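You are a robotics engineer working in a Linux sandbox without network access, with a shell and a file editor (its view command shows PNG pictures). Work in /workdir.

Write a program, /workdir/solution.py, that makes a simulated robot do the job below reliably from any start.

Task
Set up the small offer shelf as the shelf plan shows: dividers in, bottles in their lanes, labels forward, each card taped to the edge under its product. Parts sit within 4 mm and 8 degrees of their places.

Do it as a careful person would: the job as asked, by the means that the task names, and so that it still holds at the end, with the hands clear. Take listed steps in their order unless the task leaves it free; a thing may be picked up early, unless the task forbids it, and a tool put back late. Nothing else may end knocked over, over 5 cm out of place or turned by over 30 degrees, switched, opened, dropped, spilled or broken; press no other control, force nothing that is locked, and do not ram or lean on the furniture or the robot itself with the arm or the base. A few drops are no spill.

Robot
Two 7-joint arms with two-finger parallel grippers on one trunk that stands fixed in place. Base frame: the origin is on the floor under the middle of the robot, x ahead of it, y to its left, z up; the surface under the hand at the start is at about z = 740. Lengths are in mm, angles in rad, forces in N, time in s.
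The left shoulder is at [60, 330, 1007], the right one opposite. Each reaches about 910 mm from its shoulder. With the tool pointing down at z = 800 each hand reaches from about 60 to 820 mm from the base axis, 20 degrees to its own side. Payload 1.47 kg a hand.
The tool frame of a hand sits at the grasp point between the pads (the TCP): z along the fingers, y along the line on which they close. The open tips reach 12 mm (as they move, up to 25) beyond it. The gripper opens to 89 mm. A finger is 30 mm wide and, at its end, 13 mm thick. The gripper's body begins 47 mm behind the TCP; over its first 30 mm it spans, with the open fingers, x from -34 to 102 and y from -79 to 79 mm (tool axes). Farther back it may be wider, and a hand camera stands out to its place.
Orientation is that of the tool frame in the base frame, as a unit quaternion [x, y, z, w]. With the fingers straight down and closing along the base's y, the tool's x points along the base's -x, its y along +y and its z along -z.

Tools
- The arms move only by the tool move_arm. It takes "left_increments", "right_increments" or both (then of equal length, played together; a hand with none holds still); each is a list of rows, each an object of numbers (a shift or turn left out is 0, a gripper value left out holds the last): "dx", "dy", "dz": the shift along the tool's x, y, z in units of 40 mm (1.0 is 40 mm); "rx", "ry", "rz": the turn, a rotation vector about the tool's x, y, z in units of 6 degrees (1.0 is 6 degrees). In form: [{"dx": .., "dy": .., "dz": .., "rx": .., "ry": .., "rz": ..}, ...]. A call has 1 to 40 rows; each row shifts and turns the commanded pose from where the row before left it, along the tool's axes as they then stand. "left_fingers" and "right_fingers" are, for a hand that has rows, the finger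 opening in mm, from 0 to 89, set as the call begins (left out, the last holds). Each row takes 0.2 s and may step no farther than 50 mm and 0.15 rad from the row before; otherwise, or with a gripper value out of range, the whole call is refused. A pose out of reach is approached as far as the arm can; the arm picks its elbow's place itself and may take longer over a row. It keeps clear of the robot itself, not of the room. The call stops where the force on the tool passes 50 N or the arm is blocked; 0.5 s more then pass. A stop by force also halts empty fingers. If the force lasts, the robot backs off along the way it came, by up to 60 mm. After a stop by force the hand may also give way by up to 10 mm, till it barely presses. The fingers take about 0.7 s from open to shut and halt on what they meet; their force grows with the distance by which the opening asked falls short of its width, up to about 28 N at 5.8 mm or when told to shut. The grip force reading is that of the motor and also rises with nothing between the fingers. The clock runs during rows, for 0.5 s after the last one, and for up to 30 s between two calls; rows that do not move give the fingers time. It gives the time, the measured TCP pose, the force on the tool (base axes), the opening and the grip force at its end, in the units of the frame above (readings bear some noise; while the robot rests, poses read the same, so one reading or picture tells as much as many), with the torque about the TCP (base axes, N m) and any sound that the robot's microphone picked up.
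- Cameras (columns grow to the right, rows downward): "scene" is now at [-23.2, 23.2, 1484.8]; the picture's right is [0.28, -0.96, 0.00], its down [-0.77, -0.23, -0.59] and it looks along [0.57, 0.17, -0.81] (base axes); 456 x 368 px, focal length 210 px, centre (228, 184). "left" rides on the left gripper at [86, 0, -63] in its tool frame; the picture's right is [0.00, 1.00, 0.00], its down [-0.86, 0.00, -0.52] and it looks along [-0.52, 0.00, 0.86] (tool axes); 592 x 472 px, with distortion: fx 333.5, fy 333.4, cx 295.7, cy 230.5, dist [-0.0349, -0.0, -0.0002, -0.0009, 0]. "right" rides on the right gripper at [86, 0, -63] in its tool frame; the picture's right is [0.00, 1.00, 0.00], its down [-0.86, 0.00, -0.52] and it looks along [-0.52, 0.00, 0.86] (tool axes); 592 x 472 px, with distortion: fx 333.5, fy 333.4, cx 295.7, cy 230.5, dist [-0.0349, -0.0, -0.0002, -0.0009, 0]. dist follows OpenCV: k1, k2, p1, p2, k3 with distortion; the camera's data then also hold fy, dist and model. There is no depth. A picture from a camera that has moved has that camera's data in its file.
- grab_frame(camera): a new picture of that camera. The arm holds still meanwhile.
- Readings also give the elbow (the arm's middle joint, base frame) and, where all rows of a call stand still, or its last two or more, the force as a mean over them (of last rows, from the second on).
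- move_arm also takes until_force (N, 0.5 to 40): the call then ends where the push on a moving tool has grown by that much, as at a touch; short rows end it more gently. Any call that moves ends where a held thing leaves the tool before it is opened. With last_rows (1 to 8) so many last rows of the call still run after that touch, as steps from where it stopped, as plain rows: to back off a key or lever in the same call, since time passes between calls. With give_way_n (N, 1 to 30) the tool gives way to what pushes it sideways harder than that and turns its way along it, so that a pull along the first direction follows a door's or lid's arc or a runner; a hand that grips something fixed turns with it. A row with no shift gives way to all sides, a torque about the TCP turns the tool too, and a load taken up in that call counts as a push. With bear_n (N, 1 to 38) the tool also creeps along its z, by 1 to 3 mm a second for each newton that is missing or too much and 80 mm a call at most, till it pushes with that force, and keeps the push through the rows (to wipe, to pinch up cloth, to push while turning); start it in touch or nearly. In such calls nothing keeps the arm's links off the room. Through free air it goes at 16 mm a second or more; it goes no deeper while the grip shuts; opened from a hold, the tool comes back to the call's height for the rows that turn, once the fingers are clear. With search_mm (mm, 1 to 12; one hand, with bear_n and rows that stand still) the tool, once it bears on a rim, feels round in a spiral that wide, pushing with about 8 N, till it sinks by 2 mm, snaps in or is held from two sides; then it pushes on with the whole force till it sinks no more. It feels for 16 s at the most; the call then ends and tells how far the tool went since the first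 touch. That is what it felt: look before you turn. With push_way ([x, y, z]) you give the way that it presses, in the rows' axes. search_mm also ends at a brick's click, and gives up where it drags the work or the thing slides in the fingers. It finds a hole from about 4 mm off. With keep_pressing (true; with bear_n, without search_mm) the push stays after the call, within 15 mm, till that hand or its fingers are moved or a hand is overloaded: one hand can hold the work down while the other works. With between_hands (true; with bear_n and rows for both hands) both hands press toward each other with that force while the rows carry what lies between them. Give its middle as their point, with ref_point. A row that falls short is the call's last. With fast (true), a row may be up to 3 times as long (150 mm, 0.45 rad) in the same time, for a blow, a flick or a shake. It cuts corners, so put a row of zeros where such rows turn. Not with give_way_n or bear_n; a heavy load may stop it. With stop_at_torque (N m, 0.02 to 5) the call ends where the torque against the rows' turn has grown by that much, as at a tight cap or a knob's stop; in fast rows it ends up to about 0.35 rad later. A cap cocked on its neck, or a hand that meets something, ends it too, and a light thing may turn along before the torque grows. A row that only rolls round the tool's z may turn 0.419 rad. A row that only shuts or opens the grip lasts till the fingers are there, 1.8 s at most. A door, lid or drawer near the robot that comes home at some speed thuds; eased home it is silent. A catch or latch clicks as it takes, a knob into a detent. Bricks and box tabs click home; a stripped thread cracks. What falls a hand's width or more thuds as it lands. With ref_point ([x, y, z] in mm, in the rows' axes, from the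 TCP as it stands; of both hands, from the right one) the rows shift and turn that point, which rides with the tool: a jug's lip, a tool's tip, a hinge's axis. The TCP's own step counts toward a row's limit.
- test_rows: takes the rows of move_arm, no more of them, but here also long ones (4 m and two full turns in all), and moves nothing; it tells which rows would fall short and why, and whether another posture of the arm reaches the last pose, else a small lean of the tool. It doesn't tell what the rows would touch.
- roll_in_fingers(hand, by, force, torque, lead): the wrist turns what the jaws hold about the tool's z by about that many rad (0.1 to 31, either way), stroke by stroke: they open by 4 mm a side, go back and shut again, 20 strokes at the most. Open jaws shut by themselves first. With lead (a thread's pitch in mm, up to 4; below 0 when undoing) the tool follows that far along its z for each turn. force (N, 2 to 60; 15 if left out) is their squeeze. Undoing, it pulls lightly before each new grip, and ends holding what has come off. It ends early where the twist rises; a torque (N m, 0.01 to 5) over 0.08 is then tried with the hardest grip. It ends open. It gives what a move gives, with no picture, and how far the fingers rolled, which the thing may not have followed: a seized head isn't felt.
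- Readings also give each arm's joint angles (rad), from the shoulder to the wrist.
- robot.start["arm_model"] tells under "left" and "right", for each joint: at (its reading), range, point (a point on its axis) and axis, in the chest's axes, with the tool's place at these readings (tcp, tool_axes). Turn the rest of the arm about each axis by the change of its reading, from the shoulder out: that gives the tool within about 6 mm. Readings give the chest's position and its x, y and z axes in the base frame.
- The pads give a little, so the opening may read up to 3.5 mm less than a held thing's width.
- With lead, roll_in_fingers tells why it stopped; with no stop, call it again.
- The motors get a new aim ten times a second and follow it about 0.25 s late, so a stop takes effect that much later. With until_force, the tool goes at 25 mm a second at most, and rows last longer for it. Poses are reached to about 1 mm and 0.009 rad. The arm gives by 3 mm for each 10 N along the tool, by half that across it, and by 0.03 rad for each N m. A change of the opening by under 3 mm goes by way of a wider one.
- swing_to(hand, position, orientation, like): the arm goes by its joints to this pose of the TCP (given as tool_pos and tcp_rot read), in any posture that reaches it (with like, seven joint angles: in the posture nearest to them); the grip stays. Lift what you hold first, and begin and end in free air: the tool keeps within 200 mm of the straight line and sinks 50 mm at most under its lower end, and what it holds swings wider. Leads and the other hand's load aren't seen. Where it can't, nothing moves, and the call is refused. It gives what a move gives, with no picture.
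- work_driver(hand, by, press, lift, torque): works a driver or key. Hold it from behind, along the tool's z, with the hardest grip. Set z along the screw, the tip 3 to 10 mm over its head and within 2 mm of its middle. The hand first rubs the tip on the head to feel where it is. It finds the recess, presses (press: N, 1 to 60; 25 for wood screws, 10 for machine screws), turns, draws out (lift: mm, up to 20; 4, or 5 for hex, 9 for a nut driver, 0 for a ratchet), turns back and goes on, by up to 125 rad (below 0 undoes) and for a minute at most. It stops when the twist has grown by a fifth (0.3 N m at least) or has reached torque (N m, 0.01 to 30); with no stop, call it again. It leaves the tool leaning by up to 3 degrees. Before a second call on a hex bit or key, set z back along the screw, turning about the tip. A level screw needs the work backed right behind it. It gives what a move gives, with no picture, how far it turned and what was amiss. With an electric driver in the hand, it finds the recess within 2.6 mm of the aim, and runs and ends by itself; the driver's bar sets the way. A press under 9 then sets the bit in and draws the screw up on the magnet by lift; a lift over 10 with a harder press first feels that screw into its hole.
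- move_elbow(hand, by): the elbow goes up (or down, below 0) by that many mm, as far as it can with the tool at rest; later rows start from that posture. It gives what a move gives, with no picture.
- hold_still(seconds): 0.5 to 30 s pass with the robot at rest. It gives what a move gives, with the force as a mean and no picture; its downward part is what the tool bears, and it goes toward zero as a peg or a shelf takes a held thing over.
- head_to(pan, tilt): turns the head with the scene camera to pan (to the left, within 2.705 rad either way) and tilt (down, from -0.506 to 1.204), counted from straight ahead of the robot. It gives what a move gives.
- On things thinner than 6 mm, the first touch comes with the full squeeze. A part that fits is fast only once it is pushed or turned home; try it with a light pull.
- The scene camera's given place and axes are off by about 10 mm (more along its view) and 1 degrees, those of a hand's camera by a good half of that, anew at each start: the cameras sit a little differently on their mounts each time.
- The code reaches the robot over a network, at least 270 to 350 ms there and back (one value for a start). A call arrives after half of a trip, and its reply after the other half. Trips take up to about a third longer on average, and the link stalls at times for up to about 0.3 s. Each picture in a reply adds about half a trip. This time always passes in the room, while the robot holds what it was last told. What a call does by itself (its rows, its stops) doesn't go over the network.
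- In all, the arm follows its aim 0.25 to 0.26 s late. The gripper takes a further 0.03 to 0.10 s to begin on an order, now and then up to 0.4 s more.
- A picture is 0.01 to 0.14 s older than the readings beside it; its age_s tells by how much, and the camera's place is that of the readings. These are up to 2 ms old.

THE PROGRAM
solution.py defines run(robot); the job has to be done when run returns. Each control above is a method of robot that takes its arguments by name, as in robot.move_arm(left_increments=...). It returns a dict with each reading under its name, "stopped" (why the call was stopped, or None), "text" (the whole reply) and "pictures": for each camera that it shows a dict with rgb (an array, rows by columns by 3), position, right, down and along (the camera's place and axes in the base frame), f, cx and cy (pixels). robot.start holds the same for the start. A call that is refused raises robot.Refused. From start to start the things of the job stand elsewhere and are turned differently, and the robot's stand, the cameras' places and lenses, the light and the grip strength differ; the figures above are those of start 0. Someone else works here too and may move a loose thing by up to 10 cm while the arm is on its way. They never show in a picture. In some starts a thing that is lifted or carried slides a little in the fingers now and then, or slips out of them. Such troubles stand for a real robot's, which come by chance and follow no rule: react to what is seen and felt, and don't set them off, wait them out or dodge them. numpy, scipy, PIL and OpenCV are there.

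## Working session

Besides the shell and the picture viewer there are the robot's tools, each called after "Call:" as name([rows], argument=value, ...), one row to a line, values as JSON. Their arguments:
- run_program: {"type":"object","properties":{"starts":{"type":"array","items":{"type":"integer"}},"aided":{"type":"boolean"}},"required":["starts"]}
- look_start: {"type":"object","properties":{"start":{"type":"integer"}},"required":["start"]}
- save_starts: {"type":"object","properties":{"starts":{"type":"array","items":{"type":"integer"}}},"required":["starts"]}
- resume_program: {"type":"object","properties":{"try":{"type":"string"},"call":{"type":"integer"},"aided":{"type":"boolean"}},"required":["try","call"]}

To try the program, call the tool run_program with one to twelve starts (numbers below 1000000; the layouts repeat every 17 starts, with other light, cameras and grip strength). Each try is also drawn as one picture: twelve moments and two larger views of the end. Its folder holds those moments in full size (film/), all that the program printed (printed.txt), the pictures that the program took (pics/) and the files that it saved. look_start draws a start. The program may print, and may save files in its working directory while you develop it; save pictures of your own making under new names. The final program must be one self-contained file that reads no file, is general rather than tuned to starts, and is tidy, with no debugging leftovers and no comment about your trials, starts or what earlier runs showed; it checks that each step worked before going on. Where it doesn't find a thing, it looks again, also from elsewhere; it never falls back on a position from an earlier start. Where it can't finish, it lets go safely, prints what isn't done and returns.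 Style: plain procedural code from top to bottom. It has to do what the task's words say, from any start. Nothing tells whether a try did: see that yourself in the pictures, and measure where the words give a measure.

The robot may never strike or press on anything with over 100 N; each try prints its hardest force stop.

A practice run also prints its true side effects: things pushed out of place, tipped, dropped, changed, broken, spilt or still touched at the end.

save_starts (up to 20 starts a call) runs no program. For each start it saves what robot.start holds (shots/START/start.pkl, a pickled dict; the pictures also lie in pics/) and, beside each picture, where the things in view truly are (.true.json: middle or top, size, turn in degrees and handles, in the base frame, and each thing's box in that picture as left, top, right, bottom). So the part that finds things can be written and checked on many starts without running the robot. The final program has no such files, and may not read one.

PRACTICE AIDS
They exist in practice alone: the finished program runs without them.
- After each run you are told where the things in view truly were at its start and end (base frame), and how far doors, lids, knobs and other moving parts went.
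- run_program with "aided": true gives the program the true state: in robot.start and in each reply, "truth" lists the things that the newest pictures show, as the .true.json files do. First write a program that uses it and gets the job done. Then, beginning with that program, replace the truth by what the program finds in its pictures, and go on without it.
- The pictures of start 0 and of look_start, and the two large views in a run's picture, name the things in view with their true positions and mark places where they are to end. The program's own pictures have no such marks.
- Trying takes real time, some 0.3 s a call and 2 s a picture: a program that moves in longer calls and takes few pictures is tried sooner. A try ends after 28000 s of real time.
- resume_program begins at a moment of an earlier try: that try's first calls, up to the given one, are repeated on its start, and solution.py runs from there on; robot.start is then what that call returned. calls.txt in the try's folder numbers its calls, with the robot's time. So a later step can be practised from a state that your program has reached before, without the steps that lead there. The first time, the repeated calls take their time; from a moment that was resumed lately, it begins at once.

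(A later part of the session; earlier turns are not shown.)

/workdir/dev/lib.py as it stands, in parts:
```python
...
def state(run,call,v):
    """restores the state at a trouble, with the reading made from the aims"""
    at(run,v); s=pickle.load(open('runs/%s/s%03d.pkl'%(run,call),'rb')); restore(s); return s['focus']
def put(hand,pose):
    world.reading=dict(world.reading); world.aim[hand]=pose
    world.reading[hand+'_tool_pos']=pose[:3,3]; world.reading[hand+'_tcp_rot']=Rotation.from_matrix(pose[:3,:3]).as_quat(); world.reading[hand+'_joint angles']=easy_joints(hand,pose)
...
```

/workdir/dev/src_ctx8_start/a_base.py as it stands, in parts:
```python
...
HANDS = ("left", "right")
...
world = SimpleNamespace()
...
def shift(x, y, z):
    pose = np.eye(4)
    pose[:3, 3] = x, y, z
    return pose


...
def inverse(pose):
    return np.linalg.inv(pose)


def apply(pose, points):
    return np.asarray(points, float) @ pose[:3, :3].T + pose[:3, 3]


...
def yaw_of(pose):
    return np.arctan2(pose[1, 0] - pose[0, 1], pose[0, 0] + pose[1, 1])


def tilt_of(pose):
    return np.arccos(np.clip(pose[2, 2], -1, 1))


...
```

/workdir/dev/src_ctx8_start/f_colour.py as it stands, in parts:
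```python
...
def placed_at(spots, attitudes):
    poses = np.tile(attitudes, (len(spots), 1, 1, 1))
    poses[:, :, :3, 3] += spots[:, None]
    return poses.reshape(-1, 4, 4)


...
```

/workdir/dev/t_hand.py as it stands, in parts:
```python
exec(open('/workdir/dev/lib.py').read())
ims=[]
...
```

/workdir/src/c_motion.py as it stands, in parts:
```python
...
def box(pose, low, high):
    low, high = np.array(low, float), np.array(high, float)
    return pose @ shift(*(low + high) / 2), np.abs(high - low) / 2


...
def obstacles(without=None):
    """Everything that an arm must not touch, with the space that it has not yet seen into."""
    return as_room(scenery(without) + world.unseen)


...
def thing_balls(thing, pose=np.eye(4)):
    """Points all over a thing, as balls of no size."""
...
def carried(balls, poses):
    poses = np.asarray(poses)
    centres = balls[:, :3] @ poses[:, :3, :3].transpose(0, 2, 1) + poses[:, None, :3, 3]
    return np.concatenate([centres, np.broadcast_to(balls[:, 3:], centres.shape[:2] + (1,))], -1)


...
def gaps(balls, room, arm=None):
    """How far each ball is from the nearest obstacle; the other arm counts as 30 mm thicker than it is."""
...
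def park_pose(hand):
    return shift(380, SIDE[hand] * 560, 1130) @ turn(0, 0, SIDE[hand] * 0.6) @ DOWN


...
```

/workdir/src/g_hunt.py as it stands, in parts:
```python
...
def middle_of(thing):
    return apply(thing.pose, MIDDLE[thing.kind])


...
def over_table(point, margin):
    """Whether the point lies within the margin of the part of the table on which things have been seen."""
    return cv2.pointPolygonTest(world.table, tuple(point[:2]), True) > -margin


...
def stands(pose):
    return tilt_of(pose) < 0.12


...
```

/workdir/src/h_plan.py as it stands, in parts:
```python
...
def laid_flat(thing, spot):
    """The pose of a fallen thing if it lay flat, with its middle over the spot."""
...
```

```bash
cd /workdir; cat src/i_handle.py src/j_job.py
```

```text
# ---------------------------------------------------------------- taking things

def name_of(thing):
    return "divider" if thing.kind == "divider" else f"{thing.product} {thing.kind}"


def holds(hand):
    width = world.grasp[hand].width
    return max(width - 4.5, 0.45 * width) <= world.reading[hand + "_width"] <= 1.05 * width + 1.5


def check_hold(hand):
    if not holds(hand):
        raise RuntimeError(f"the {name_of(world.load[hand])} is not between the fingers")


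def load_pose(hand):
    return pose_of(hand) @ inverse(world.grasp[hand].pose)


def backed_off(hand, pose):
    """The pose drawn back along the fingers, as far as the arm reaches."""
    poses = [pose @ shift(0, 0, -back) for back in (60, 50, 42, 35)]
    return next((each for each in poses if stretch(hand, each) < 642), poses[-1])


def grip(hand, thing, grasp, goal):
    """Goes in along the fingers and shuts them; the pads centre the thing and set it square to themselves."""
    world.snags.append(goal)
    near = goal @ shift(0, 0, -min(12 if thing.kind == "card" else 42, distance(world.aim[hand], goal)))
    must(glide(hand, near))
    settle(hand, near, 1.5)
    if grasp.width > 50 and thing.kind == "divider":
        if glide(hand, goal @ shift(0, 0, 5), 2.0, until_force=3):
            must(glide(hand, world.aim[hand] @ shift(0, 0, -3.5)))
    else:
        stopped = glide(hand, goal, 5.0, until_force=5)
        short = apply(inverse(pose_of(hand)), goal[:3, 3])[2]
        must(stopped if short > (1.0 if thing.kind == "card" else 4.0) else None)
        settle(hand, goal @ shift(0, 0, min(-short - 1.2, 0)) if stopped else goal, 0.7 if thing.kind == "card" else 1.0)
    set_fingers(hand, 0)
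    off = inverse(thing.pose @ grasp.pose) @ pose_of(hand)
    gripped = grasp.pose @ shift(off[0, 3], 0, off[2, 3]) @ turn(0, rotation_vector(off)[1], 0)
    world.load[hand], world.grasp[hand] = thing, SimpleNamespace(**{**vars(grasp), "pose": gripped})
    thing.views = []
    check_hold(hand)
    world.snags.pop()


def take(hand, thing, grasp):
    """Grips the thing and lifts it clear of what it stands on or in; a card gripped askew is first drawn upright."""
    travel(hand, backed_off(hand, reach_for(hand, thing, thing.pose, grasp)), grasp.width + grasp.play)
    confirm(thing, [photograph(hand)])
    grip(hand, thing, grasp, reach_for(hand, thing, thing.pose, grasp))
    if grasp.skew:
        must(glide(hand, shift(0, 0, 5) @ thing.pose @ shift(-12, 0, 0) @ grasp.pose, 1.5))
    elif way_out(thing, thing.pose).any():
        must(nudge(hand, way_out(thing, thing.pose) + (0, 0, 2), 3.0))
    must(nudge(hand, (0, 0, LIFT[thing.kind]), 8.0))
    check_hold(hand)


def drag(thing):
    """Slides a fallen thing that cannot be gripped out into the open, where it is looked for anew. False if it cannot."""
    for hand, pose, way in itertools.islice(drags(thing), 6):
        park(OTHER[hand])
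        if way_to(hand, backed_off(hand, pose), 0) is not None:
            break
    else:
        return False
    note("drag", hand, pose[:3, 3], pose[:3, 2], way)
    travel(hand, backed_off(hand, pose), 0)
    world.snags.append(pose)
    must(glide(hand, pose @ shift(0, 0, -20)))
    if glide(hand, pose @ shift(0, 0, 12), 2.0, until_force=3):
        nudge(hand, way, 3.0, bear_n=5, push_way=(-pose[2, :3]).tolist())
        world.aim[hand] = pose_of(hand)
    lose(thing, middle_of(thing) + way)
    rise(hand)
    return True


def inspect_load(hand, views):
    """Finds from the views how the thing sits in the fingers now; gives how far it has slid, in mm."""
    thing, guess, pads = world.load[hand], load_pose(hand), pose_of(hand) @ shift(0, 0, 13)
    slack = np.array([20, 0.7, 20, 0.3, 0.3, 0.3] if thing.kind == "bottle" else [20, 0.7, 20, 0.01, 0.5, 0.01])
    if thing.kind != "bottle" and len(views) < 2 and world.grasp[hand].width < 50:
        return 0.0
    fast = refine(thing, views, guess, slack / 20, pads)
    spins = (0, 0.2, -0.2) if thing.kind == "bottle" else (0,)
    fit = best_fit(thing, views, [guess @ turn(0, 0, spin) for spin in spins], slack, pads, lead=0.04)
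    if fit.share < 0.7:
        slid = [shift(0, 0, -down) @ pads @ turn(0, swing, 0) @ inverse(pads) @ guess
                for down in (0, 8, 16, 25) for swing in (0, 0.15, -0.15, 0.35, -0.35, 0.6, -0.6)]
        fit = best_fit(thing, views, slid, slack, pads, lead=0.08)
    note("load", thing, fit, guess)
    if fit.share < 0.45 or fit.expected.sum() < 50 or (len(views) < 2 and fit.share < fast.share + 0.05):
        return 0.0
    world.grasp[hand].pose = inverse(fit.pose) @ pose_of(hand)
    return distance(guess, fit.pose) + 50 * angle_between(guess, fit.pose)


def hand_over(hand, goal):
    """Passes a divider that was picked up askew to the other hand, which grips it by the top edge."""
    thing, other = world.load[hand], OTHER[hand]
    inspect_load(hand, [photograph(hand)])
    for place, grasp in itertools.islice(meetings(hand, goal), 12):
        poses = way_to(hand, place @ world.grasp[hand].pose)
        if poses is not None:
            break
    else:
        raise RuntimeError("the hands find no place to meet")
    must(play(hand, poses, rest=3))
    check_hold(hand)
    travel(other, backed_off(other, load_pose(hand) @ grasp.pose), grasp.width + grasp.play)
    inspect_load(hand, [photograph(hand), photograph(other)])
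    thing.pose = load_pose(hand)
    grip(other, thing, grasp, thing.pose @ grasp.pose)
    release(hand)
    return other


# ---------------------------------------------------------------- leaving things

def release(hand):
    set_fingers(hand, world.grasp[hand].width + 12)
    world.load[hand] = None
    must(glide(hand, backed_off(hand, world.aim[hand]), 12.0))


def stand_bottle(hand, place, watch):
    """Lowers the bottle until it stands, and again with a correction if it is not then in its place."""
    for tolerance in (2.2, 2.6, 6.0):
        above = shift(0, 0, min(load_pose(hand)[2, 3] - place[2, 3], 24)) @ place @ world.grasp[hand].pose
        must(glide(hand, above))
        settle(hand, above, 0.9)
        if not nudge(hand, (0, 0, place[2, 3] + 6 - load_pose(hand)[2, 3]), 4.0, until_force=2.5):
            nudge(hand, (0, 0, -12), 1.0, until_force=2.5)
        check_hold(hand)
        inspect_load(hand, watch())
        miss = load_pose(hand)[:3, 3] - place[:3, 3]
        if np.linalg.norm(miss * (1, 1, 0.5)) < tolerance and angle_between(load_pose(hand), place) < 0.025 * tolerance:
            return
        must(nudge(hand, (0, 0, 10)))
    raise RuntimeError("the bottle does not come to stand in its place")


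def insert_divider(hand, place, watch):
    """Lowers the divider into its slot, feeling for it a little to each side if it meets the deck."""
    glide(hand, shift(0, 0, 18) @ place @ world.grasp[hand].pose, 5.0, until_force=5)
    for across, along in ((0, 0), (0, 1.5), (0, -1.5), (1.2, 0), (-1.2, 0), (0, 3), (0, -3)):
        check_hold(hand)
        inspect_load(hand, watch())
        seated = place @ world.grasp[hand].pose
        above = shift(*place[:3, :3] @ (across, along, 15)) @ seated
        must(glide(hand, above, 8.0))
        settle(hand, above, 0.6)
        nudge(hand, (0, 0, -19), 1.5, until_force=5)
        check_hold(hand)
        if pose_of(hand)[2, 3] - seated[2, 3] < 4:
            return
        must(nudge(hand, (0, 0, 5)))
    raise RuntimeError("the divider does not go into its slot")


def stick_card(hand, place, watch):
    """Brings the card's tape against the shelf's edge and presses it flat there."""
    for height in (14, 4, 4):
        above = place @ shift(-6, 0, height) @ world.grasp[hand].pose
        must(glide(hand, above, 8.0))
        settle(hand, above, 1.0)
        check_hold(hand)
        if inspect_load(hand, watch()) < 3 and height < 5:
            break
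    before = place @ shift(-5, 0, 0) @ world.grasp[hand].pose
    tips = apply(before, grid((-15, 15), (0,), (25.1,)))[:, 2].min()
    before = shift(0, 0, max(world.shelf[2, 3] + 1.2 - tips, 0)) @ before
    settle(hand, before, 0.6)
    inward = place[:3, 0]
    if not nudge(hand, 11 * inward, 1.0, until_force=5):
        raise RuntimeError("the card does not meet the shelf's edge")
    if (pose_of(hand)[:3, 3] - before[:3, 3]) @ inward < 2:
        world.grasp[hand].pose = shift(0, 0, 1.5) @ world.grasp[hand].pose
        raise RuntimeError("the card is held off the shelf's edge")
    must(nudge(hand, 2.5 * inward, 1.0, rest=3))
    for _ in range(3):
        twist = world.reading[hand + "_torque"][2]
        note("press", world.reading[hand + "_contact_force"], twist)
        if abs(twist) < 0.12:
            break
        must(glide(hand, world.aim[hand] @ turn(0, 0, -np.clip(0.04 * twist, -0.02, 0.02)), rest=3))
    must(nudge(hand, -1.5 * inward, 1.0))


def set_down(hand, place):
    """Carries the held thing to the place and lets it go there, while the other hand's camera watches."""
    thing = world.load[hand]
    poses = carry_way(hand, thing, world.grasp[hand], world.aim[hand], joints_of(hand), place)
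    if poses is None:
        travel(hand, entry(thing, place, obstacles()) @ world.grasp[hand].pose)
    else:
        must(play(hand, poses, rest=3))
    check_hold(hand)
    beside = look_at_face(OTHER[hand], thing, shift(0, 0, 25) @ place, 290.0)

    def watch():
        return [photograph(camera) for camera in (hand, OTHER[hand])[:1 + (beside is not None)]]

    slid = inspect_load(hand, [photograph(hand)] + [beside] * (beside is not None))
    if thing.kind == "bottle" and beside is not None and label_way(thing, load_pose(hand), beside) < 0:
        world.grasp[hand].pose = turn(0, 0, np.pi) @ world.grasp[hand].pose
        raise RuntimeError(f"the {name_of(thing)} shows its back")
    if slid > 8:
        if effort(hand, thing, place, world.grasp[hand], obstacles(), False) == np.inf:
            raise RuntimeError(f"the {name_of(thing)} has slid too far in the fingers")
        must(glide(hand, entry(thing, place, obstacles()) @ world.grasp[hand].pose, 8.0))
    {"bottle": stand_bottle, "divider": insert_divider, "card": stick_card}[thing.kind](hand, place, watch)
    level = set_level(thing, load_pose(hand))
    thing.pose = load_pose(hand) if level is None else level
    release(hand)
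    if thing.kind == "card":
        set_fingers(hand, 0)
        if holds(hand):
            world.load[hand] = thing
            raise RuntimeError(f"the {name_of(thing)} has stuck to a finger")
    confirm(thing, watch(), PLACED[thing.kind])


def retreat(hand):
    """Draws the hand back from whatever it has met."""
    if world.load[hand] is None:
        glide(hand, backed_off(hand, world.aim[hand]), 12.0)
        return
    if world.load[hand].kind == "card":
        nudge(hand, -8 * world.shelf[:3, 0], 2.0)
    nudge(hand, (0, 0, 25), 8.0)


def rise(hand):
    """Takes the empty hand back, and up above everything on the table."""
    retreat(hand)
    nudge(hand, (0, 0, np.clip(TABLE_Z + 300 - pose_of(hand)[2, 3], 0, 120)))


def deliver(hand, wanted):
    """Sets the held thing down in the wanted place or, where that fails, at a stopover."""
    thing, tries = world.load[hand], 0
    places = [wanted, wanted @ turn(0, 0, np.pi)] * 2 if thing.kind == "divider" else [wanted] * 2
    for place in places + stopovers(thing, load_pose(hand)[:3, 3]):
        if tries < 5 and effort(hand, thing, place, world.grasp[hand], obstacles(), False) < np.inf:
            try:
                return set_down(hand, place)
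            except RuntimeError as trouble:
                if world.load[hand] is None or not holds(hand):
                    raise
                report(trouble)
                retreat(hand)
                park(OTHER[hand])
                tries += 1
    raise RuntimeError(f"no place is found for the {name_of(thing)}")


def press_card(thing, hands):
    """Presses the tape home with the shut fingertips, in the middle and toward both ends."""
    inward, room = world.shelf[:3, 0], obstacles(thing)
    for hand, lean, side in itertools.product(hands, (0.42, 0.3, 0.2, 0.55), (-1, 1)):
        tip = turn(0, -lean, 0) @ turn(0, 0, side * np.pi / 2) @ DOWN @ shift(0, -12 * side, -24.5)
        readies = [thing.pose @ shift(-12, y, -23) @ tip for y in (0, 29, -29)]
        start = readies[0] @ shift(0, 0, -60)
        if (all(easy_joints(hand, pose) is not None for pose in (start, *readies))
                and gaps(carried(hand_balls(0), [start, *readies]), room).min() > 4):
            park(OTHER[hand])
            if way_to(hand, start) is not None:
                break
    else:
        report(f"the tape of the {name_of(thing)} cannot be pressed home")
        return
    travel(hand, start, 0)
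    for ready in readies:
        must(glide(hand, ready, 12.0))
        if not nudge(hand, 32 * inward, 2.0, until_force=10):
            raise RuntimeError("the fingertips do not meet the card")
        must(glide(hand, ready, 6.0, rest=0))
    must(glide(hand, ready @ shift(0, 0, -70)))


# ---------------------------------------------------------------- the job

# How far a thing that was just set down, or is checked at the end, is expected to be from where it was left.
PLACED = {"bottle": np.array([10, 10, 0.4, 0.003, 0.003, 0.05]), "divider": np.array([1, 3, 5, 0.05, 0.03, 0.02]),
          "card": np.array([0.5, 10, 10, 0.2, 0.02, 0.02])}


def report(trouble):
    print(f"{world.reading['clock']:.0f} s: {trouble}")


def begin(robot):
    world.robot, world.reading = robot, robot.start
    load_arms(robot.start)
    world.aim = {hand: pose_of(hand) for hand in HANDS}
    world.opening = {hand: world.reading[hand + "_width"] for hand in HANDS}
    world.load, world.grasp = dict.fromkeys(HANDS), dict.fromkeys(HANDS)
    world.mount = {camera: np.zeros(6) for camera in (*HANDS, "scene")}
    world.shelf, world.plan, world.stands, world.unseen, world.snags, world.cast = None, None, [], [], [], {}
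    kinds = [("divider", None)] * 5 + [(kind, product) for kind in ("bottle", "bottle", "card") for product in PRODUCTS]
    world.things = [SimpleNamespace(kind=kind, product=product, searches=0, failures=0) for kind, product in kinds]
    for thing in world.things:
        lose(thing, np.array([450.0, {"divider": -350, "bottle": 300, "card": 0}[thing.kind], TABLE_Z]))


def lay_out():
    """Notes the places that the plan asks for, and the part of the table under the shelf and the plan."""
    places = [("divider", None, slot_place(index)) for index in range(5)]
    places += [("bottle", product, bottle_place(lane, x)) for x in BOTTLE_DEPTHS for lane, product in enumerate(world.lanes)]
    places += [("card", product, card_place(lane)) for lane, product in enumerate(world.lanes)]
    world.places = [SimpleNamespace(kind=kind, product=product, pose=pose, failures=0) for kind, product, pose in places]
    corners = [apply(pose, grid((0,), (-213, 213), (0,))) for pose in (world.shelf, world.plan)]
    world.table = cv2.convexHull(np.vstack(corners)[:, :2].astype(np.float32))


def sits(thing, place):
    if thing.pose is None or (thing.kind, thing.product) != (place.kind, place.product):
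        return False
    off = inverse(place.pose) @ thing.pose
    off = off @ turn(0, 0, np.pi) if thing.kind == "divider" and off[0, 0] < 0 else off
    return np.abs(apply(off, MIDDLE[thing.kind]) - MIDDLE[thing.kind]).max() < 3.2 and angle_between(off, np.eye(4)) < 0.1


def open_places():
    return [place for place in world.places if not any(sits(thing, place) for thing in world.things)]


def next_move():
    """The thing to move next and its place: dividers from left to right, then bottles from the back, then cards."""
    moves = []
    for place in [place for place in open_places() if place.failures < 6]:
        earlier = world.places[:next(i for i, each in enumerate(world.places) if each is place)]
        if moves and (place.kind == "divider" or place.kind != moves[0][2].kind):
            continue
        if place.kind == "bottle" and any(each is move[2] for each in earlier for move in moves if each.product == place.product):
            continue
        for thing in world.things:
            alike = thing.pose is not None and (thing.kind, thing.product) == (place.kind, place.product)
            if alike and not any(sits(thing, each) for each in earlier):
                x, y, z = apply(inverse(world.shelf), thing.pose[:3, 3])
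                if thing.kind == "divider":
                    rank = (min([leg[0] for leg in plan_move(thing, place.pose)], default=20)
                            + 3 * any(sits(thing, each) for each in world.places) - 30 * (z > -20 and not stands(thing.pose)))
                elif thing.kind == "bottle":
                    bars = place.pose[0, 3] < on_shelf(100, 0, 0)[0] and any(
                        each.kind == "bottle" and each.pose[1, 3] < place.pose[1, 3] - 50 for each in open_places())
                    rank = (15 * bars - 20 * (z > -50 or not stands(thing.pose)) - 5 * (x > 150 and y < 260)
                            + np.hypot(max(abs(x - 60) - 60, 0), max(abs(y) - DECK_HALF, 0)) / 100)
                else:
                    rank = -x / 100
                moves.append((rank + 25 * thing.failures, thing, place))
    return min(moves, key=lambda move: move[0], default=(0, None, None))[1:]


def choose_leg(thing, goal):
    """The best hand, grasp and end of the next leg for which there is a free way; None if there is none."""
    for many in (False, True):
        for _, hand, grasp, end in plan_move(thing, goal, many)[:8]:
            park(OTHER[hand])
            start = backed_off(hand, reach_for(hand, thing, thing.pose, grasp))
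            if way_to(hand, start, grasp.width + grasp.play) is not None and (end is None or can_carry(hand, thing, grasp, end)):
                return hand, grasp, end
    return None


def move_thing(thing, place):
    """Moves the thing one leg toward its place. False if no way is found."""
    if thing.kind != "divider" or not stands(thing.pose):
        study(thing)
    leg = choose_leg(thing, place.pose)
    if leg is None:
        return thing.kind != "card" and not stands(thing.pose) and drag(thing)
    hand, grasp, leg_end = leg
    take(hand, thing, grasp)
    if leg_end is None:
        hand, leg_end = hand_over(hand, place.pose), place.pose
        park(OTHER[hand])
    deliver(hand, leg_end)
    if thing.kind == "card" and sits(thing, place):
        press_card(thing, (hand, OTHER[hand]))
    return True


def recover(thing):
    """Empties the hands, setting down what they still hold, and draws them back; the thing is then looked for anew."""
    for hand in HANDS:
        near = pose_of(hand)[:3, 3]
        if world.load[hand] is not None:
            if holds(hand):
                nudge(hand, (0, 0, TABLE_Z + 10 - near[2]), 4.0, until_force=3)
            lose(world.load[hand], near)
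            set_fingers(hand, world.grasp[hand].width + 12)
            world.load[hand] = None
        if not is_parked(hand):
            rise(hand)
    if thing is not None and thing.pose is not None:
        lose(thing, middle_of(thing))


def inspect_shelf():
    """Checks all the things on the shelf from the front and from above."""
    views = []
    for y in (110, -110):
        views += look_round(50, y, ((-250, 0, 190), (-10, 0, 380)))
    review(views, PLACED)
    for thing, view in itertools.product(world.things, views):
        if thing.kind == "bottle" and thing.pose is not None:
            read_label(thing, view)


def run(robot):
    begin(robot)
    inspected = False
    for turn_number in range(70):
        thing = place = None
        try:
            if world.plan is None:
                if turn_number == 2:
                    break
                views = survey_shelf()
                lay_out()
                survey_things(views)
            if lost_things():
                search(lost_things())
            thing, place = next_move()
            if thing is None and inspected:
                break
            inspected = thing is None
            if inspected:
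                inspect_shelf()
            elif not move_thing(thing, place):
                report(f"no way is found to move the {name_of(thing)}")
                thing.failures += 1
                place.failures += 1
        except RuntimeError as trouble:
            report(trouble)
            recover(thing)
            if place is not None:
                thing.failures += 0.1
                place.failures += 1
    for hand in HANDS:
        poses = way_to(hand, park_pose(hand))
        if poses is not None:
            play(hand, poses)
    missing = [name_of(each) for each in (world.things if world.plan is None else open_places())]
    print("Not done, out of place: " + ", ".join(missing) if missing else "The shelf is set up.")
```

```bash
cd /workdir; cat dev/lib.py dev/tail_log.py dev/x_drop.py dev/ed.py; cat /tmp/cfg.py
```

```text
import pickle,glob,sys,time,os,json
os.chdir('/workdir')
exec(''.join(open(f).read() for f in sorted(glob.glob('src/[a-z]_*.py'))))
np.set_printoptions(precision=1,suppress=True,linewidth=170)
def note(*a): pass
world.mount={k:np.zeros(6) for k in ('left','right','scene')}; world.unseen=[]; world.cast={}; world.things=[]; world.load=dict.fromkeys(HANDS); world.grasp=dict.fromkeys(HANDS); world.stands=[]; world.snags=[]; world.plan=None; world.shelf=None
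load_arms(pickle.load(open('shots/0/start.pkl','rb')))
def fn(run,i): return 'runs/%s/v%03d.pkl'%(run,i)
def rec(f):
    r=pickle.load(open(f,'rb')); r['picture']['rgb']=cv2.imdecode(r['picture']['rgb'],1); r['file']=f; return r
def restore(r):
    for k,v in r.items():
        if k not in ('picture','camera','truth','call','tag','file'): setattr(world,k,v)
def view_of(r,bal=True):
    keep=getattr(world,'reading',None); world.reading=r['reading']
    v=make_view(r['camera'],r['picture']); v.rec=r
    return balance(v) if bal and world.shelf is not None else v
def at(run,i,ids=()):
    """restores the state at picture i and gives the views of ids (default: i)"""
    r=rec(fn(run,i)); restore(r); vs=[view_of(rec(fn(run,k))) for k in (ids or [i])]; world.reading=r['reading']; return vs
def show(ims,cols,name='a',gamma=.75):
    h=max(i.shape[0] for i in ims); w=max(i.shape[1] for i in ims)
    ims=[np.repeat(i[...,None],3,2) if i.ndim==2 else i for i in ims]
    ims=[np.pad(255*(np.clip(i,0,255)/255.)**gamma,((0,h-i.shape[0]),(0,w-i.shape[1]),(0,0))).astype(np.uint8) for i in ims]
    while len(ims)%cols: ims.append(ims[0]*0)
    cv2.imwrite('pics/%s.png'%name,np.vstack([np.hstack(ims[i:i+cols]) for i in range(0,len(ims),cols)])[:,:,::-1])
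def face(v,T,ys,zs,img=None):
    Z,Y=np.meshgrid(zs,ys,indexing='ij'); P=np.stack([0*Y,Y,Z],-1)
    return sample(v.rgb if img is None else img,project(v,apply(T,P)))
def pic(run,i):
    r=rec(fn(run,i)); im=r['picture']['rgb'].astype(np.float32); im=im*200/np.percentile(im,90)
    im=np.ascontiguousarray(im); cv2.putText(im,'%s v%d %s'%(run[4:],i,r['camera'][0]),(5,16),0,.55,(255,0,255),2); return im
def pics(lst,cols=3,scale=.75,name='a'):
    show([cv2.resize(pic(*x),None,fx=scale,fy=scale,interpolation=cv2.INTER_AREA) for x in lst],cols,name)
def truths(r):
    T=r['truth']; return (T['things'] if isinstance(T,dict) else T) or []
def tpose(t,deck=844.4):
    yaw=np.radians(t['yaw']); c=t['centre']
    if 'bottle' in t['name']: return upright(c[0],c[1],740 if c[2]<818 else deck if abs(c[2]-921)<1.1 else c[2]-76.5,yaw+np.pi/2)
    if 'divider' in t['name']: return upright(c[0],c[1],803 if c[2]==775 else deck+43 if c[2]==860 else c[2]+27.5,yaw)
    return upright(c[0],c[1],c[2]+32,yaw+np.pi/2)
def tthing(t):
    return SimpleNamespace(kind=t['name'].split()[-1],product=next((p for p in PRODUCTS if p in t['name']),None),pose=tpose(t),truth=t,views=[])
def tthings(r): return [tthing(t) for t in truths(r) if t['name'].split()[-1] in('bottle','divider','card')]
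def overlay(v,t,pose,zoom=3,half=70,room=None):
    c=project(v,apply(pose,(0,0,85 if t.kind=='bottle' else -30))).astype(int); im=np.pad(v.rgb,((300,300),(300,300),(0,0)))
    c=np.clip(c,-100,(690,570)); o=c-half
    im=cv2.resize(im[o[1]+300:o[1]+300+2*half,o[0]+300:o[0]+300+2*half],None,fx=zoom,fy=zoom,interpolation=cv2.INTER_CUBIC)
    for rows,_ in outlines(t,v,pose):
        for p in project(v,apply(pose,rows[:,:3])): cv2.circle(im,tuple((((p-o+.5)*zoom-.5)*16).astype(int).tolist()),14,(255,0,0),-1,8,4)
    return im
def state(run,call,v):
    """restores the state at a trouble, with the reading made from the aims"""
    at(run,v); s=pickle.load(open('runs/%s/s%03d.pkl'%(run,call),'rb')); restore(s); return s['focus']
def put(hand,pose):
    world.reading=dict(world.reading); world.aim[hand]=pose
    world.reading[hand+'_tool_pos']=pose[:3,3]; world.reading[hand+'_tcp_rot']=Rotation.from_matrix(pose[:3,:3]).as_quat(); world.reading[hand+'_joint angles']=easy_joints(hand,pose)
def goal_for(t):
    return next(p for p in open_places() if (p.kind,p.product)==(t.kind,t.product))
def try_plan(t,goal=None,n=10,many=False):
    goal=goal_for(t).pose if goal is None else goal
    for h in HANDS: put(h,park_pose(h))
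    t0=time.time(); legs=plan_move(t,goal,many); print(name_of(t),apply(inverse(world.shelf),middle_of(t)),'tilt',round(np.degrees(tilt_of(t.pose))),'legs',len(legs),'%.1fs'%(time.time()-t0))
    for c,hand,g,end in legs[:n]:
        start=backed_off(hand,reach_for(hand,t,t.pose,g)); t0=time.time()
        w=way_to(hand,start,g.width+g.play) is not None; cc=end is None or can_carry(hand,t,g,end)
        print('   %.2f'%c,hand,g.width,g.pose[:3,3],g.pose[:3,2].round(1),None if end is None else (apply(inverse(world.shelf),end[:3,3]),round(np.degrees(tilt_of(end)))),w,cc,'%.1fs'%(time.time()-t0))
        if w and cc: return legs
    return legs


# ---- development only
import pickle, time, copy
np.set_printoptions(precision=2, suppress=True, linewidth=170)
LOG = dict(n=0, truth=None, calls=0, focus=None)
def light(t): return SimpleNamespace(**{k: v for k, v in vars(t).items() if k != 'views'}, views=[])
def state():
    d = {k: v for k, v in vars(world).items() if k not in ('robot', 'reading', 'things', 'load', 'dbg', 'arm')}
    d['things'] = [light(t) for t in world.things]
    d['load'] = {h: next((l for l, t in zip(d['things'], world.things) if t is world.load[h]), None) for h in HANDS}
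    d['focus'] = next((l for l, t in zip(d['things'], world.things) if t is LOG['focus']), None)
    return d
def out(*a):
    with open('moves.txt', 'a') as o: print(*a, file=o)
def note(what, *a):
    if what in ('confirm', 'review', 'load'):
        t, f = a[:2]; ref = a[2] if what == 'load' else t.pose; e = inverse(ref) @ f.pose
        out('##', 'v%d' % LOG['n'], what, name_of(t), '%.2f' % f.share, f.agree, f.expected, 'd', e[:3, 3], np.degrees(rotation_vector(e)), 'mid', apply(f.pose, MIDDLE[t.kind]))
        if what == 'load' and (distance(ref, f.pose) > 4 or angle_between(ref, f.pose) > .07 or f.share < .5): print('  v%d load' % LOG['n'], name_of(t), '%.2f' % f.share, e[:3, 3].round(), np.degrees(rotation_vector(e)).round())
    else: out('##', what, *a)
_report = report
def report(trouble):
    print('%.0f s c%d v%d: %s' % (world.reading['clock'], LOG['calls'], LOG['n'], str(trouble)[:110])); out('## TROUBLE', trouble)
    pickle.dump(state(), open('s%03d.pkl' % LOG['calls'], 'wb'))
_move_thing = move_thing
def move_thing(thing, place):
    LOG['focus'] = thing; out('## MOVE', name_of(thing), apply(inverse(world.shelf), thing.pose[:3, 3]), '->', apply(inverse(world.shelf), place.pose[:3, 3]))
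    return _move_thing(thing, place)
_locate = locate
def locate(thing, views, anyhow):
    _locate(thing, views, anyhow); f = world.dbg
    out('## locate', 'v%d' % LOG['n'], name_of(thing), f and ('%.2f %.2f' % (f.share, f.likely)), thing.pose is not None and (middle_of(thing).round(1).tolist(), round(np.degrees(tilt_of(thing.pose)))))
    if anyhow or thing.pose is None: print('  v%d locate' % LOG['n'], name_of(thing), 'no' if thing.pose is None else (middle_of(thing).round().tolist(), round(np.degrees(tilt_of(thing.pose)))))
_survey_things = survey_things
def survey_things(views):
    _survey_things(views); pickle.dump(state(), open('survey.pkl', 'wb'))
    if globals().get('ONLY_SURVEY'): raise KeyError('survey only')
_begin = begin
def begin(robot):
    _begin(robot)
    if not globals().get('RESUME'): return
    r = pickle.load(open(RESUME, 'rb'))
    for k, v in r.items():
        if k not in ('picture', 'camera', 'truth', 'call', 'tag', 'reading', 'aim', 'opening', 'focus'): setattr(world, k, v)
class Spy:
    def __init__(self, robot):
        self._r = robot; self.start = robot.start; self.Refused = robot.Refused
    def __getattr__(self, name):
        f = getattr(self._r, name)
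        def call(**a):
            r = f(**a); LOG['calls'] += 1
            if name == 'grab_frame':
                LOG['n'] += 1; LOG['truth'] = r.get('truth')
                cam = a['camera']
                pic = dict(r['pictures'][cam]); pic['rgb'] = cv2.imencode('.png', pic['rgb'], [cv2.IMWRITE_PNG_COMPRESSION, 1])[1]
                import sys
                tag = []; fr = sys._getframe(1)
                while fr and len(tag) < 9: tag.append(fr.f_code.co_name); fr = fr.f_back
                pickle.dump(dict(state(), camera=cam, picture=pic, truth=r.get('truth'), call=LOG['calls'], tag=tag,
                                 reading={k: v for k, v in world.reading.items() if k not in ('pictures', 'truth', 'arm_model')}), open('v%03d.pkl' % LOG['n'], 'wb'))
                out(LOG['calls'], 'pic v%d' % LOG['n'], cam, tag[1:4])
            else:
                extra = [l for l in r['text'].split('\n') if not l.startswith(('left_', 'right_', 'clock', 'chest', 'head pan', 'left joints', 'right joints'))]
                for h in [h for h in HANDS if h + '_increments' in a or a.get('hand') == h]:
                    out(LOG['calls'], name, 't=%.1f' % r['clock'], h[0], len(a.get(h + '_increments', [])), np.array(r[h + '_tool_pos']), 'w', r[h + '_width'], 'F', r[h + '_contact_force'],
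                        'q', np.array(r[h + '_joint angles']).round(1).tolist(), r['stopped'] or '', extra or '')
            return r
        return call
_run = run
def run(robot):
    t = time.time(); c = time.process_time()
    try:
        _run(Spy(robot))
    except Exception as e:
        import traceback
        print('CRASH', repr(e)[:150], [(f.name, f.lineno) for f in traceback.extract_tb(e.__traceback__)][2:])
    finally:
        pickle.dump(state(), open('end.pkl', 'wb'))
        print('[dev] real %.0f s, cpu %.0f s, calls %d, pictures %d, clock %.0f' % (time.time() - t, time.process_time() - c, LOG['calls'], LOG['n'], world.reading['clock']))


# ---- development only: lets things fall on purpose, to practise the recovery
DROP = dict(rng=None, n=0, armed=False)
_carry_way, _play, _set_down, _next_move = carry_way, play, set_down, next_move
def set_down(hand, place):
    if DROP['rng'] is None: DROP['rng'] = np.random.default_rng(int(abs(world.shelf[0, 3] * 1000)) + SEED)
    t = world.load[hand]
    fresh = not getattr(t, 'dropped', 0)
    DROP['armed'] = t.kind == KIND and fresh and DROP['n'] < MOST and DROP['rng'].random() < CHANCE
    return _set_down(hand, place)
def play(hand, poses, fingers=None, rest=2, **options):
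    if DROP['armed'] and world.load[hand] is not None:
        DROP['armed'] = False; DROP['n'] += 1; t = world.load[hand]; t.dropped = 1
        k = int(DROP['rng'].random() ** POWER * len(poses))
        if KIND == 'bottle':
            up = [i for i, p in enumerate(poses) if (p @ inverse(world.grasp[hand].pose))[2, 3] > TABLE_Z + 60]
            k = int(DROP['rng'].choice(up)) if up else k
        _play(hand, poses[:k], None, 0 if k else 1)
        print('DROP c%d' % LOG['calls'], name_of(t), apply(inverse(world.shelf), load_pose(hand)[:3, 3]).round(), k, len(poses))
        _play(hand, poses[k:k + 2], world.grasp[hand].width + 9, 3)
        raise RuntimeError('dropped on purpose')
    return _play(hand, poses, fingers, rest, **options)
def next_move():
    t, p = _next_move()
    if t is not None and t.kind not in KINDS: raise KeyError('enough; open: %s' % [name_of(p) for p in open_places() if p.kind in KINDS])
    return t, p
_holds = holds
def holds(hand):
    return _holds(hand) and world.opening[hand] < 1
def sub(f,a,b):
    f='/workdir/'+(f if '/' in f else __import__('glob').glob('src/'+f+'*',root_dir='/workdir')[0])
    s=open(f).read(); assert s.count(a)==1,(f,a,s.count(a)); open(f,'w').write(s.replace(a,b))
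KIND, KINDS, CHANCE, MOST, POWER, SEED = 'divider', ('divider',), 0.6, 3, 1.5, 0
```

```bash
cd /workdir; export OMP_NUM_THREADS=1 OPENBLAS_NUM_THREADS=1; ls runs/026_start35 | head -50; cat runs/026_start35/printed.txt; cat > /tmp/d1.py <<'E'
exec(open('/workdir/dev/lib.py').read())
t=state('026_start35',187,58)
old=world.stands; world.stands=[]
for p,h in old:
    if h[0]>20:
        foot=p@shift(0,0,-h[2]); world.stands+= [box(foot,(-25,-50,0),(25,50,8)),box(foot,(-8.5,-41,0),(8.5,41,22))]
    else: world.stands.append((p,h))
for h in HANDS: put(h,park_pose(h))
print(t.kind, t.pose, middle_of(t), apply(inverse(world.shelf),middle_of(t)))
print(world.table[:,0])
for p,h in world.stands: print(p[:3,3],np.degrees(yaw_of(p)).round(),h)
for x in world.things:
    if x.kind=='divider': print(x.pose is not None and (middle_of(x),np.degrees(tilt_of(x.pose))))
room, middle = obstacles(t), middle_of(t)
balls = thing_balls(t, shift(0, 0, 2.5) @ t.pose)
print(gaps(balls,room).round(1))
for length, angle in itertools.product((55, 85), np.radians(range(0, 360, 30))):
    way = length * np.array([np.cos(angle), np.sin(angle), 0])
    buried = (gaps(carried(balls, placed_at(np.linspace(0, way, length // 4), [np.eye(4)])), room) <= 0).sum(1)
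    flat = laid_flat(t, middle + way)
    print(way, buried, over_table(middle+way,45), gaps(thing_balls(t, shift(0, 0, 6) @ flat), room).min())
E
python3 /tmp/d1.py
```

```text
calls.txt
end.pkl
film
film.png
moves.txt
pics
printed.txt
s153.pkl
s173.pkl
s187.pkl
s189.pkl
s192.pkl
s194.pkl
s298.pkl
s382.pkl
s456.pkl
solution.py
survey.pkl
v001.pkl
v002.pkl
v003.pkl
v004.pkl
v005.pkl
v006.pkl
v007.pkl
v008.pkl
v009.pkl
v010.pkl
v011.pkl
v012.pkl
v013.pkl
v014.pkl
v015.pkl
v016.pkl
v017.pkl
v018.pkl
v019.pkl
v020.pkl
v021.pkl
v022.pkl
v023.pkl
v024.pkl
v025.pkl
v026.pkl
v027.pkl
v028.pkl
v029.pkl
v030.pkl
v031.pkl
v032.pkl
446 s c153 v49: a move was stopped: stopped in row 10 (right hand): the held thing left the tool; the commanded pose is now th
  v52 locate divider ([476.0, -353.0, 759.0], 72)
504 s c173 v54: the divider is not between the fingers
  v57 locate divider ([481.0, -354.0, 759.0], 73)
547 s c187 v58: no way is found to move the divider
553 s c189 v59: no way is found to move the divider
562 s c192 v60: no way is found to move the divider
567 s c194 v61: no way is found to move the divider
851 s c298 v92: a move was stopped: stopped in row 20 (left hand): the held thing left the tool; the commanded pose is now the
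  v95 locate toilet gel bottle ([528.0, 291.0, 816.0], 0)
1101 s c382 v117: a move was stopped: stopped in row 14 (left hand): the held thing left the tool; the commanded pose is now the
  v120 locate bath cleaner bottle ([341.0, 182.0, 816.0], 0)
1323 s c456 v140: a move was stopped: stopped in row 6 (left hand): the held thing left the tool; the commanded pose is now the 
  v143 locate floor wash bottle ([735.0, 374.0, 816.0], 0)
Not done, out of place: divider
[dev] real 3590 s, cpu 574 s, calls 715, pictures 200, clock 2031
divider [[   0.3   -0.1    0.9  507. ]
 [  -0.     1.     0.1 -351.1]
 [  -0.9   -0.1    0.3  767.5]
 [   0.     0.     0.     1. ]] [ 481.1 -354.1  758.8] [  60.2 -345.4  -85.3]
[[ 737.1  374.9]
 [ 314.7  298.9]
 [ 266.9 -299.1]
 [ 445.8 -400.7]
 [ 495.6 -397.7]
 [ 644.8 -388.6]]
[ 277.7 -187.8  748. ] -5.0 [15. 56.  8.]
[299.5  35.5 748. ] -5.0 [15. 56.  8.]
[ 266.9 -299.1  748. ] -5.0 [15. 56.  8.]
[288.5 -76.1 748. ] -5.0 [15. 56.  8.]
[ 595.2 -391.6  744. ] 4.0 [25. 50.  4.]
[ 595.2 -391.6  751. ] 4.0 [ 8.5 41.  11. ]
[ 545.4 -394.6  744. ] 4.0 [25. 50.  4.]
[ 545.4 -394.6  751. ] 4.0 [ 8.5 41.  11. ]
[ 445.8 -400.7  744. ] 3.0 [25. 50.  4.]
[ 445.8 -400.7  751. ] 3.0 [ 8.5 41.  11. ]
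[ 644.8 -388.6  744. ] 4.0 [25. 50.  4.]
[ 644.8 -388.6  751. ] 4.0 [ 8.5 41.  11. ]
[ 495.6 -397.7  744. ] 3.0 [25. 50.  4.]
[ 495.6 -397.7  751. ] 3.0 [ 8.5 41.  11. ]
(array([499.2,  99.2, 859.8]), np.float64(0.4547185120277409))
(array([498.7, 207.1, 860.2]), np.float64(0.7047225634898574))
(array([ 481.1, -354.1,  758.8]), np.float64(71.44309895804012))
(array([500. ,  -8.6, 859.6]), np.float64(0.3230837903657601))
(array([ 498.9, -116.5,  859.7]), np.float64(0.17590431089532377))
[ 4.6 11.   7.4 14.9  3.7 11.8  6.  13.2  3.5 12.7  6.  12.5 13.5 19.3 25.1 31.  12.  17.9 23.7 29.5  5.   9.2  2.7 12.   3.6  9.4  1.2 10.3  2.2  8.   3.8  9.8  8.7
 14.6 20.4 26.2  7.3 13.1 19.  24.8]
[55.  0.  0.] [0 0 0 2 2 2 1 4 6 6 2 0 0] True 0.0
[47.6 27.5  0. ] [0 0 0 2 2 2 2 3 4 4 4 2 0] True 0.0
[27.5 47.6  0. ] [0 0 0 0 1 2 2 1 1 1 1 1 6] True 0.0
[ 0. 55.  0.] [0 0 0 0 0 0 0 0 0 0 2 6 8] True 0.0
[-27.5  47.6   0. ] [0 0 1 3 4 4 4 2 2 2 2 1 5] True 0.0
[-47.6  27.5   0. ] [0 1 4 4 4 4 2 2 2 2 1 0 0] True 0.0
[-55.   0.   0.] [0 1 4 4 4 2 2 2 2 0 0 0 0] True 0.0
[-47.6 -27.5   0. ] [0 1 6 6 6 6 4 4 4 4 1 1 1] True 0.0
[-27.5 -47.6   0. ] [0 1 5 6 6 6 6 6 5 5 5 5 5] True 0.0
[ -0. -55.   0.] [0 1 1 1 1 1 1 3 3 3 4 5 5] True 0.0
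[ 27.5 -47.6   0. ] [0 1 1 1 1 3 3 4 5 5 5 5 6] True 0.0
[ 47.6 -27.5   0. ] [0 0 1 3 4 4 4 4 6 6 6 6 5] True 0.0
[85.  0.  0.] [0 0 0 2 2 2 2 4 5 6 6 1 0 0 1 4 4 4 3 6 6] True 0.0
[73.6 42.5  0. ] [0 0 0 2 2 2 2 2 4 4 4 4 1 0 0 0 1 1 1 1 1] True 0.0
[42.5 73.6  0. ] [ 0  0  0  0  1  2  2  2  1  1  1  1  1  6 10 10  8  8  8  8 10] True 0.0
[ 0. 85.  0.] [ 0  0  0  0  0  0  0  0  0  0  0  2  6  8  8  8  8  8 12 16 16] True 0.0
[-42.5  73.6   0. ] [0 0 1 3 4 4 4 2 2 2 2 2 1 5 7 6 6 6 6 6 8] True 0.0
[-73.6  42.5   0. ] [0 0 4 4 4 4 3 2 2 2 2 1 0 0 0 0 0 0 0 0 0] True 0.0
[-85.   0.   0.] [0 1 4 4 4 3 2 2 2 2 0 0 0 0 0 0 0 0 0 0 0] True 0.0
[-73.6 -42.5   0. ] [0 1 6 6 6 6 4 4 4 4 3 1 1 1 1 0 0 0 0 0 0] True 0.0
[-42.5 -73.6   0. ] [0 0 5 6 6 6 6 6 6 5 5 5 5 5 6 6 3 3 3 3 3] True 0.0
[ -0. -85.   0.] [0 1 1 1 1 1 1 1 3 3 3 4 5 5 8 8 8 8 8 8 6] True 0.0
[ 42.5 -73.6   0. ] [0 1 1 1 1 2 3 4 3 5 5 5 5 6 6 4 6 6 6 6 6] True 0.0
[ 73.6 -42.5   0. ] [0 0 1 3 4 4 4 4 4 6 6 6 6 5 2 2 2 3 5 5 5] True 0.0
```

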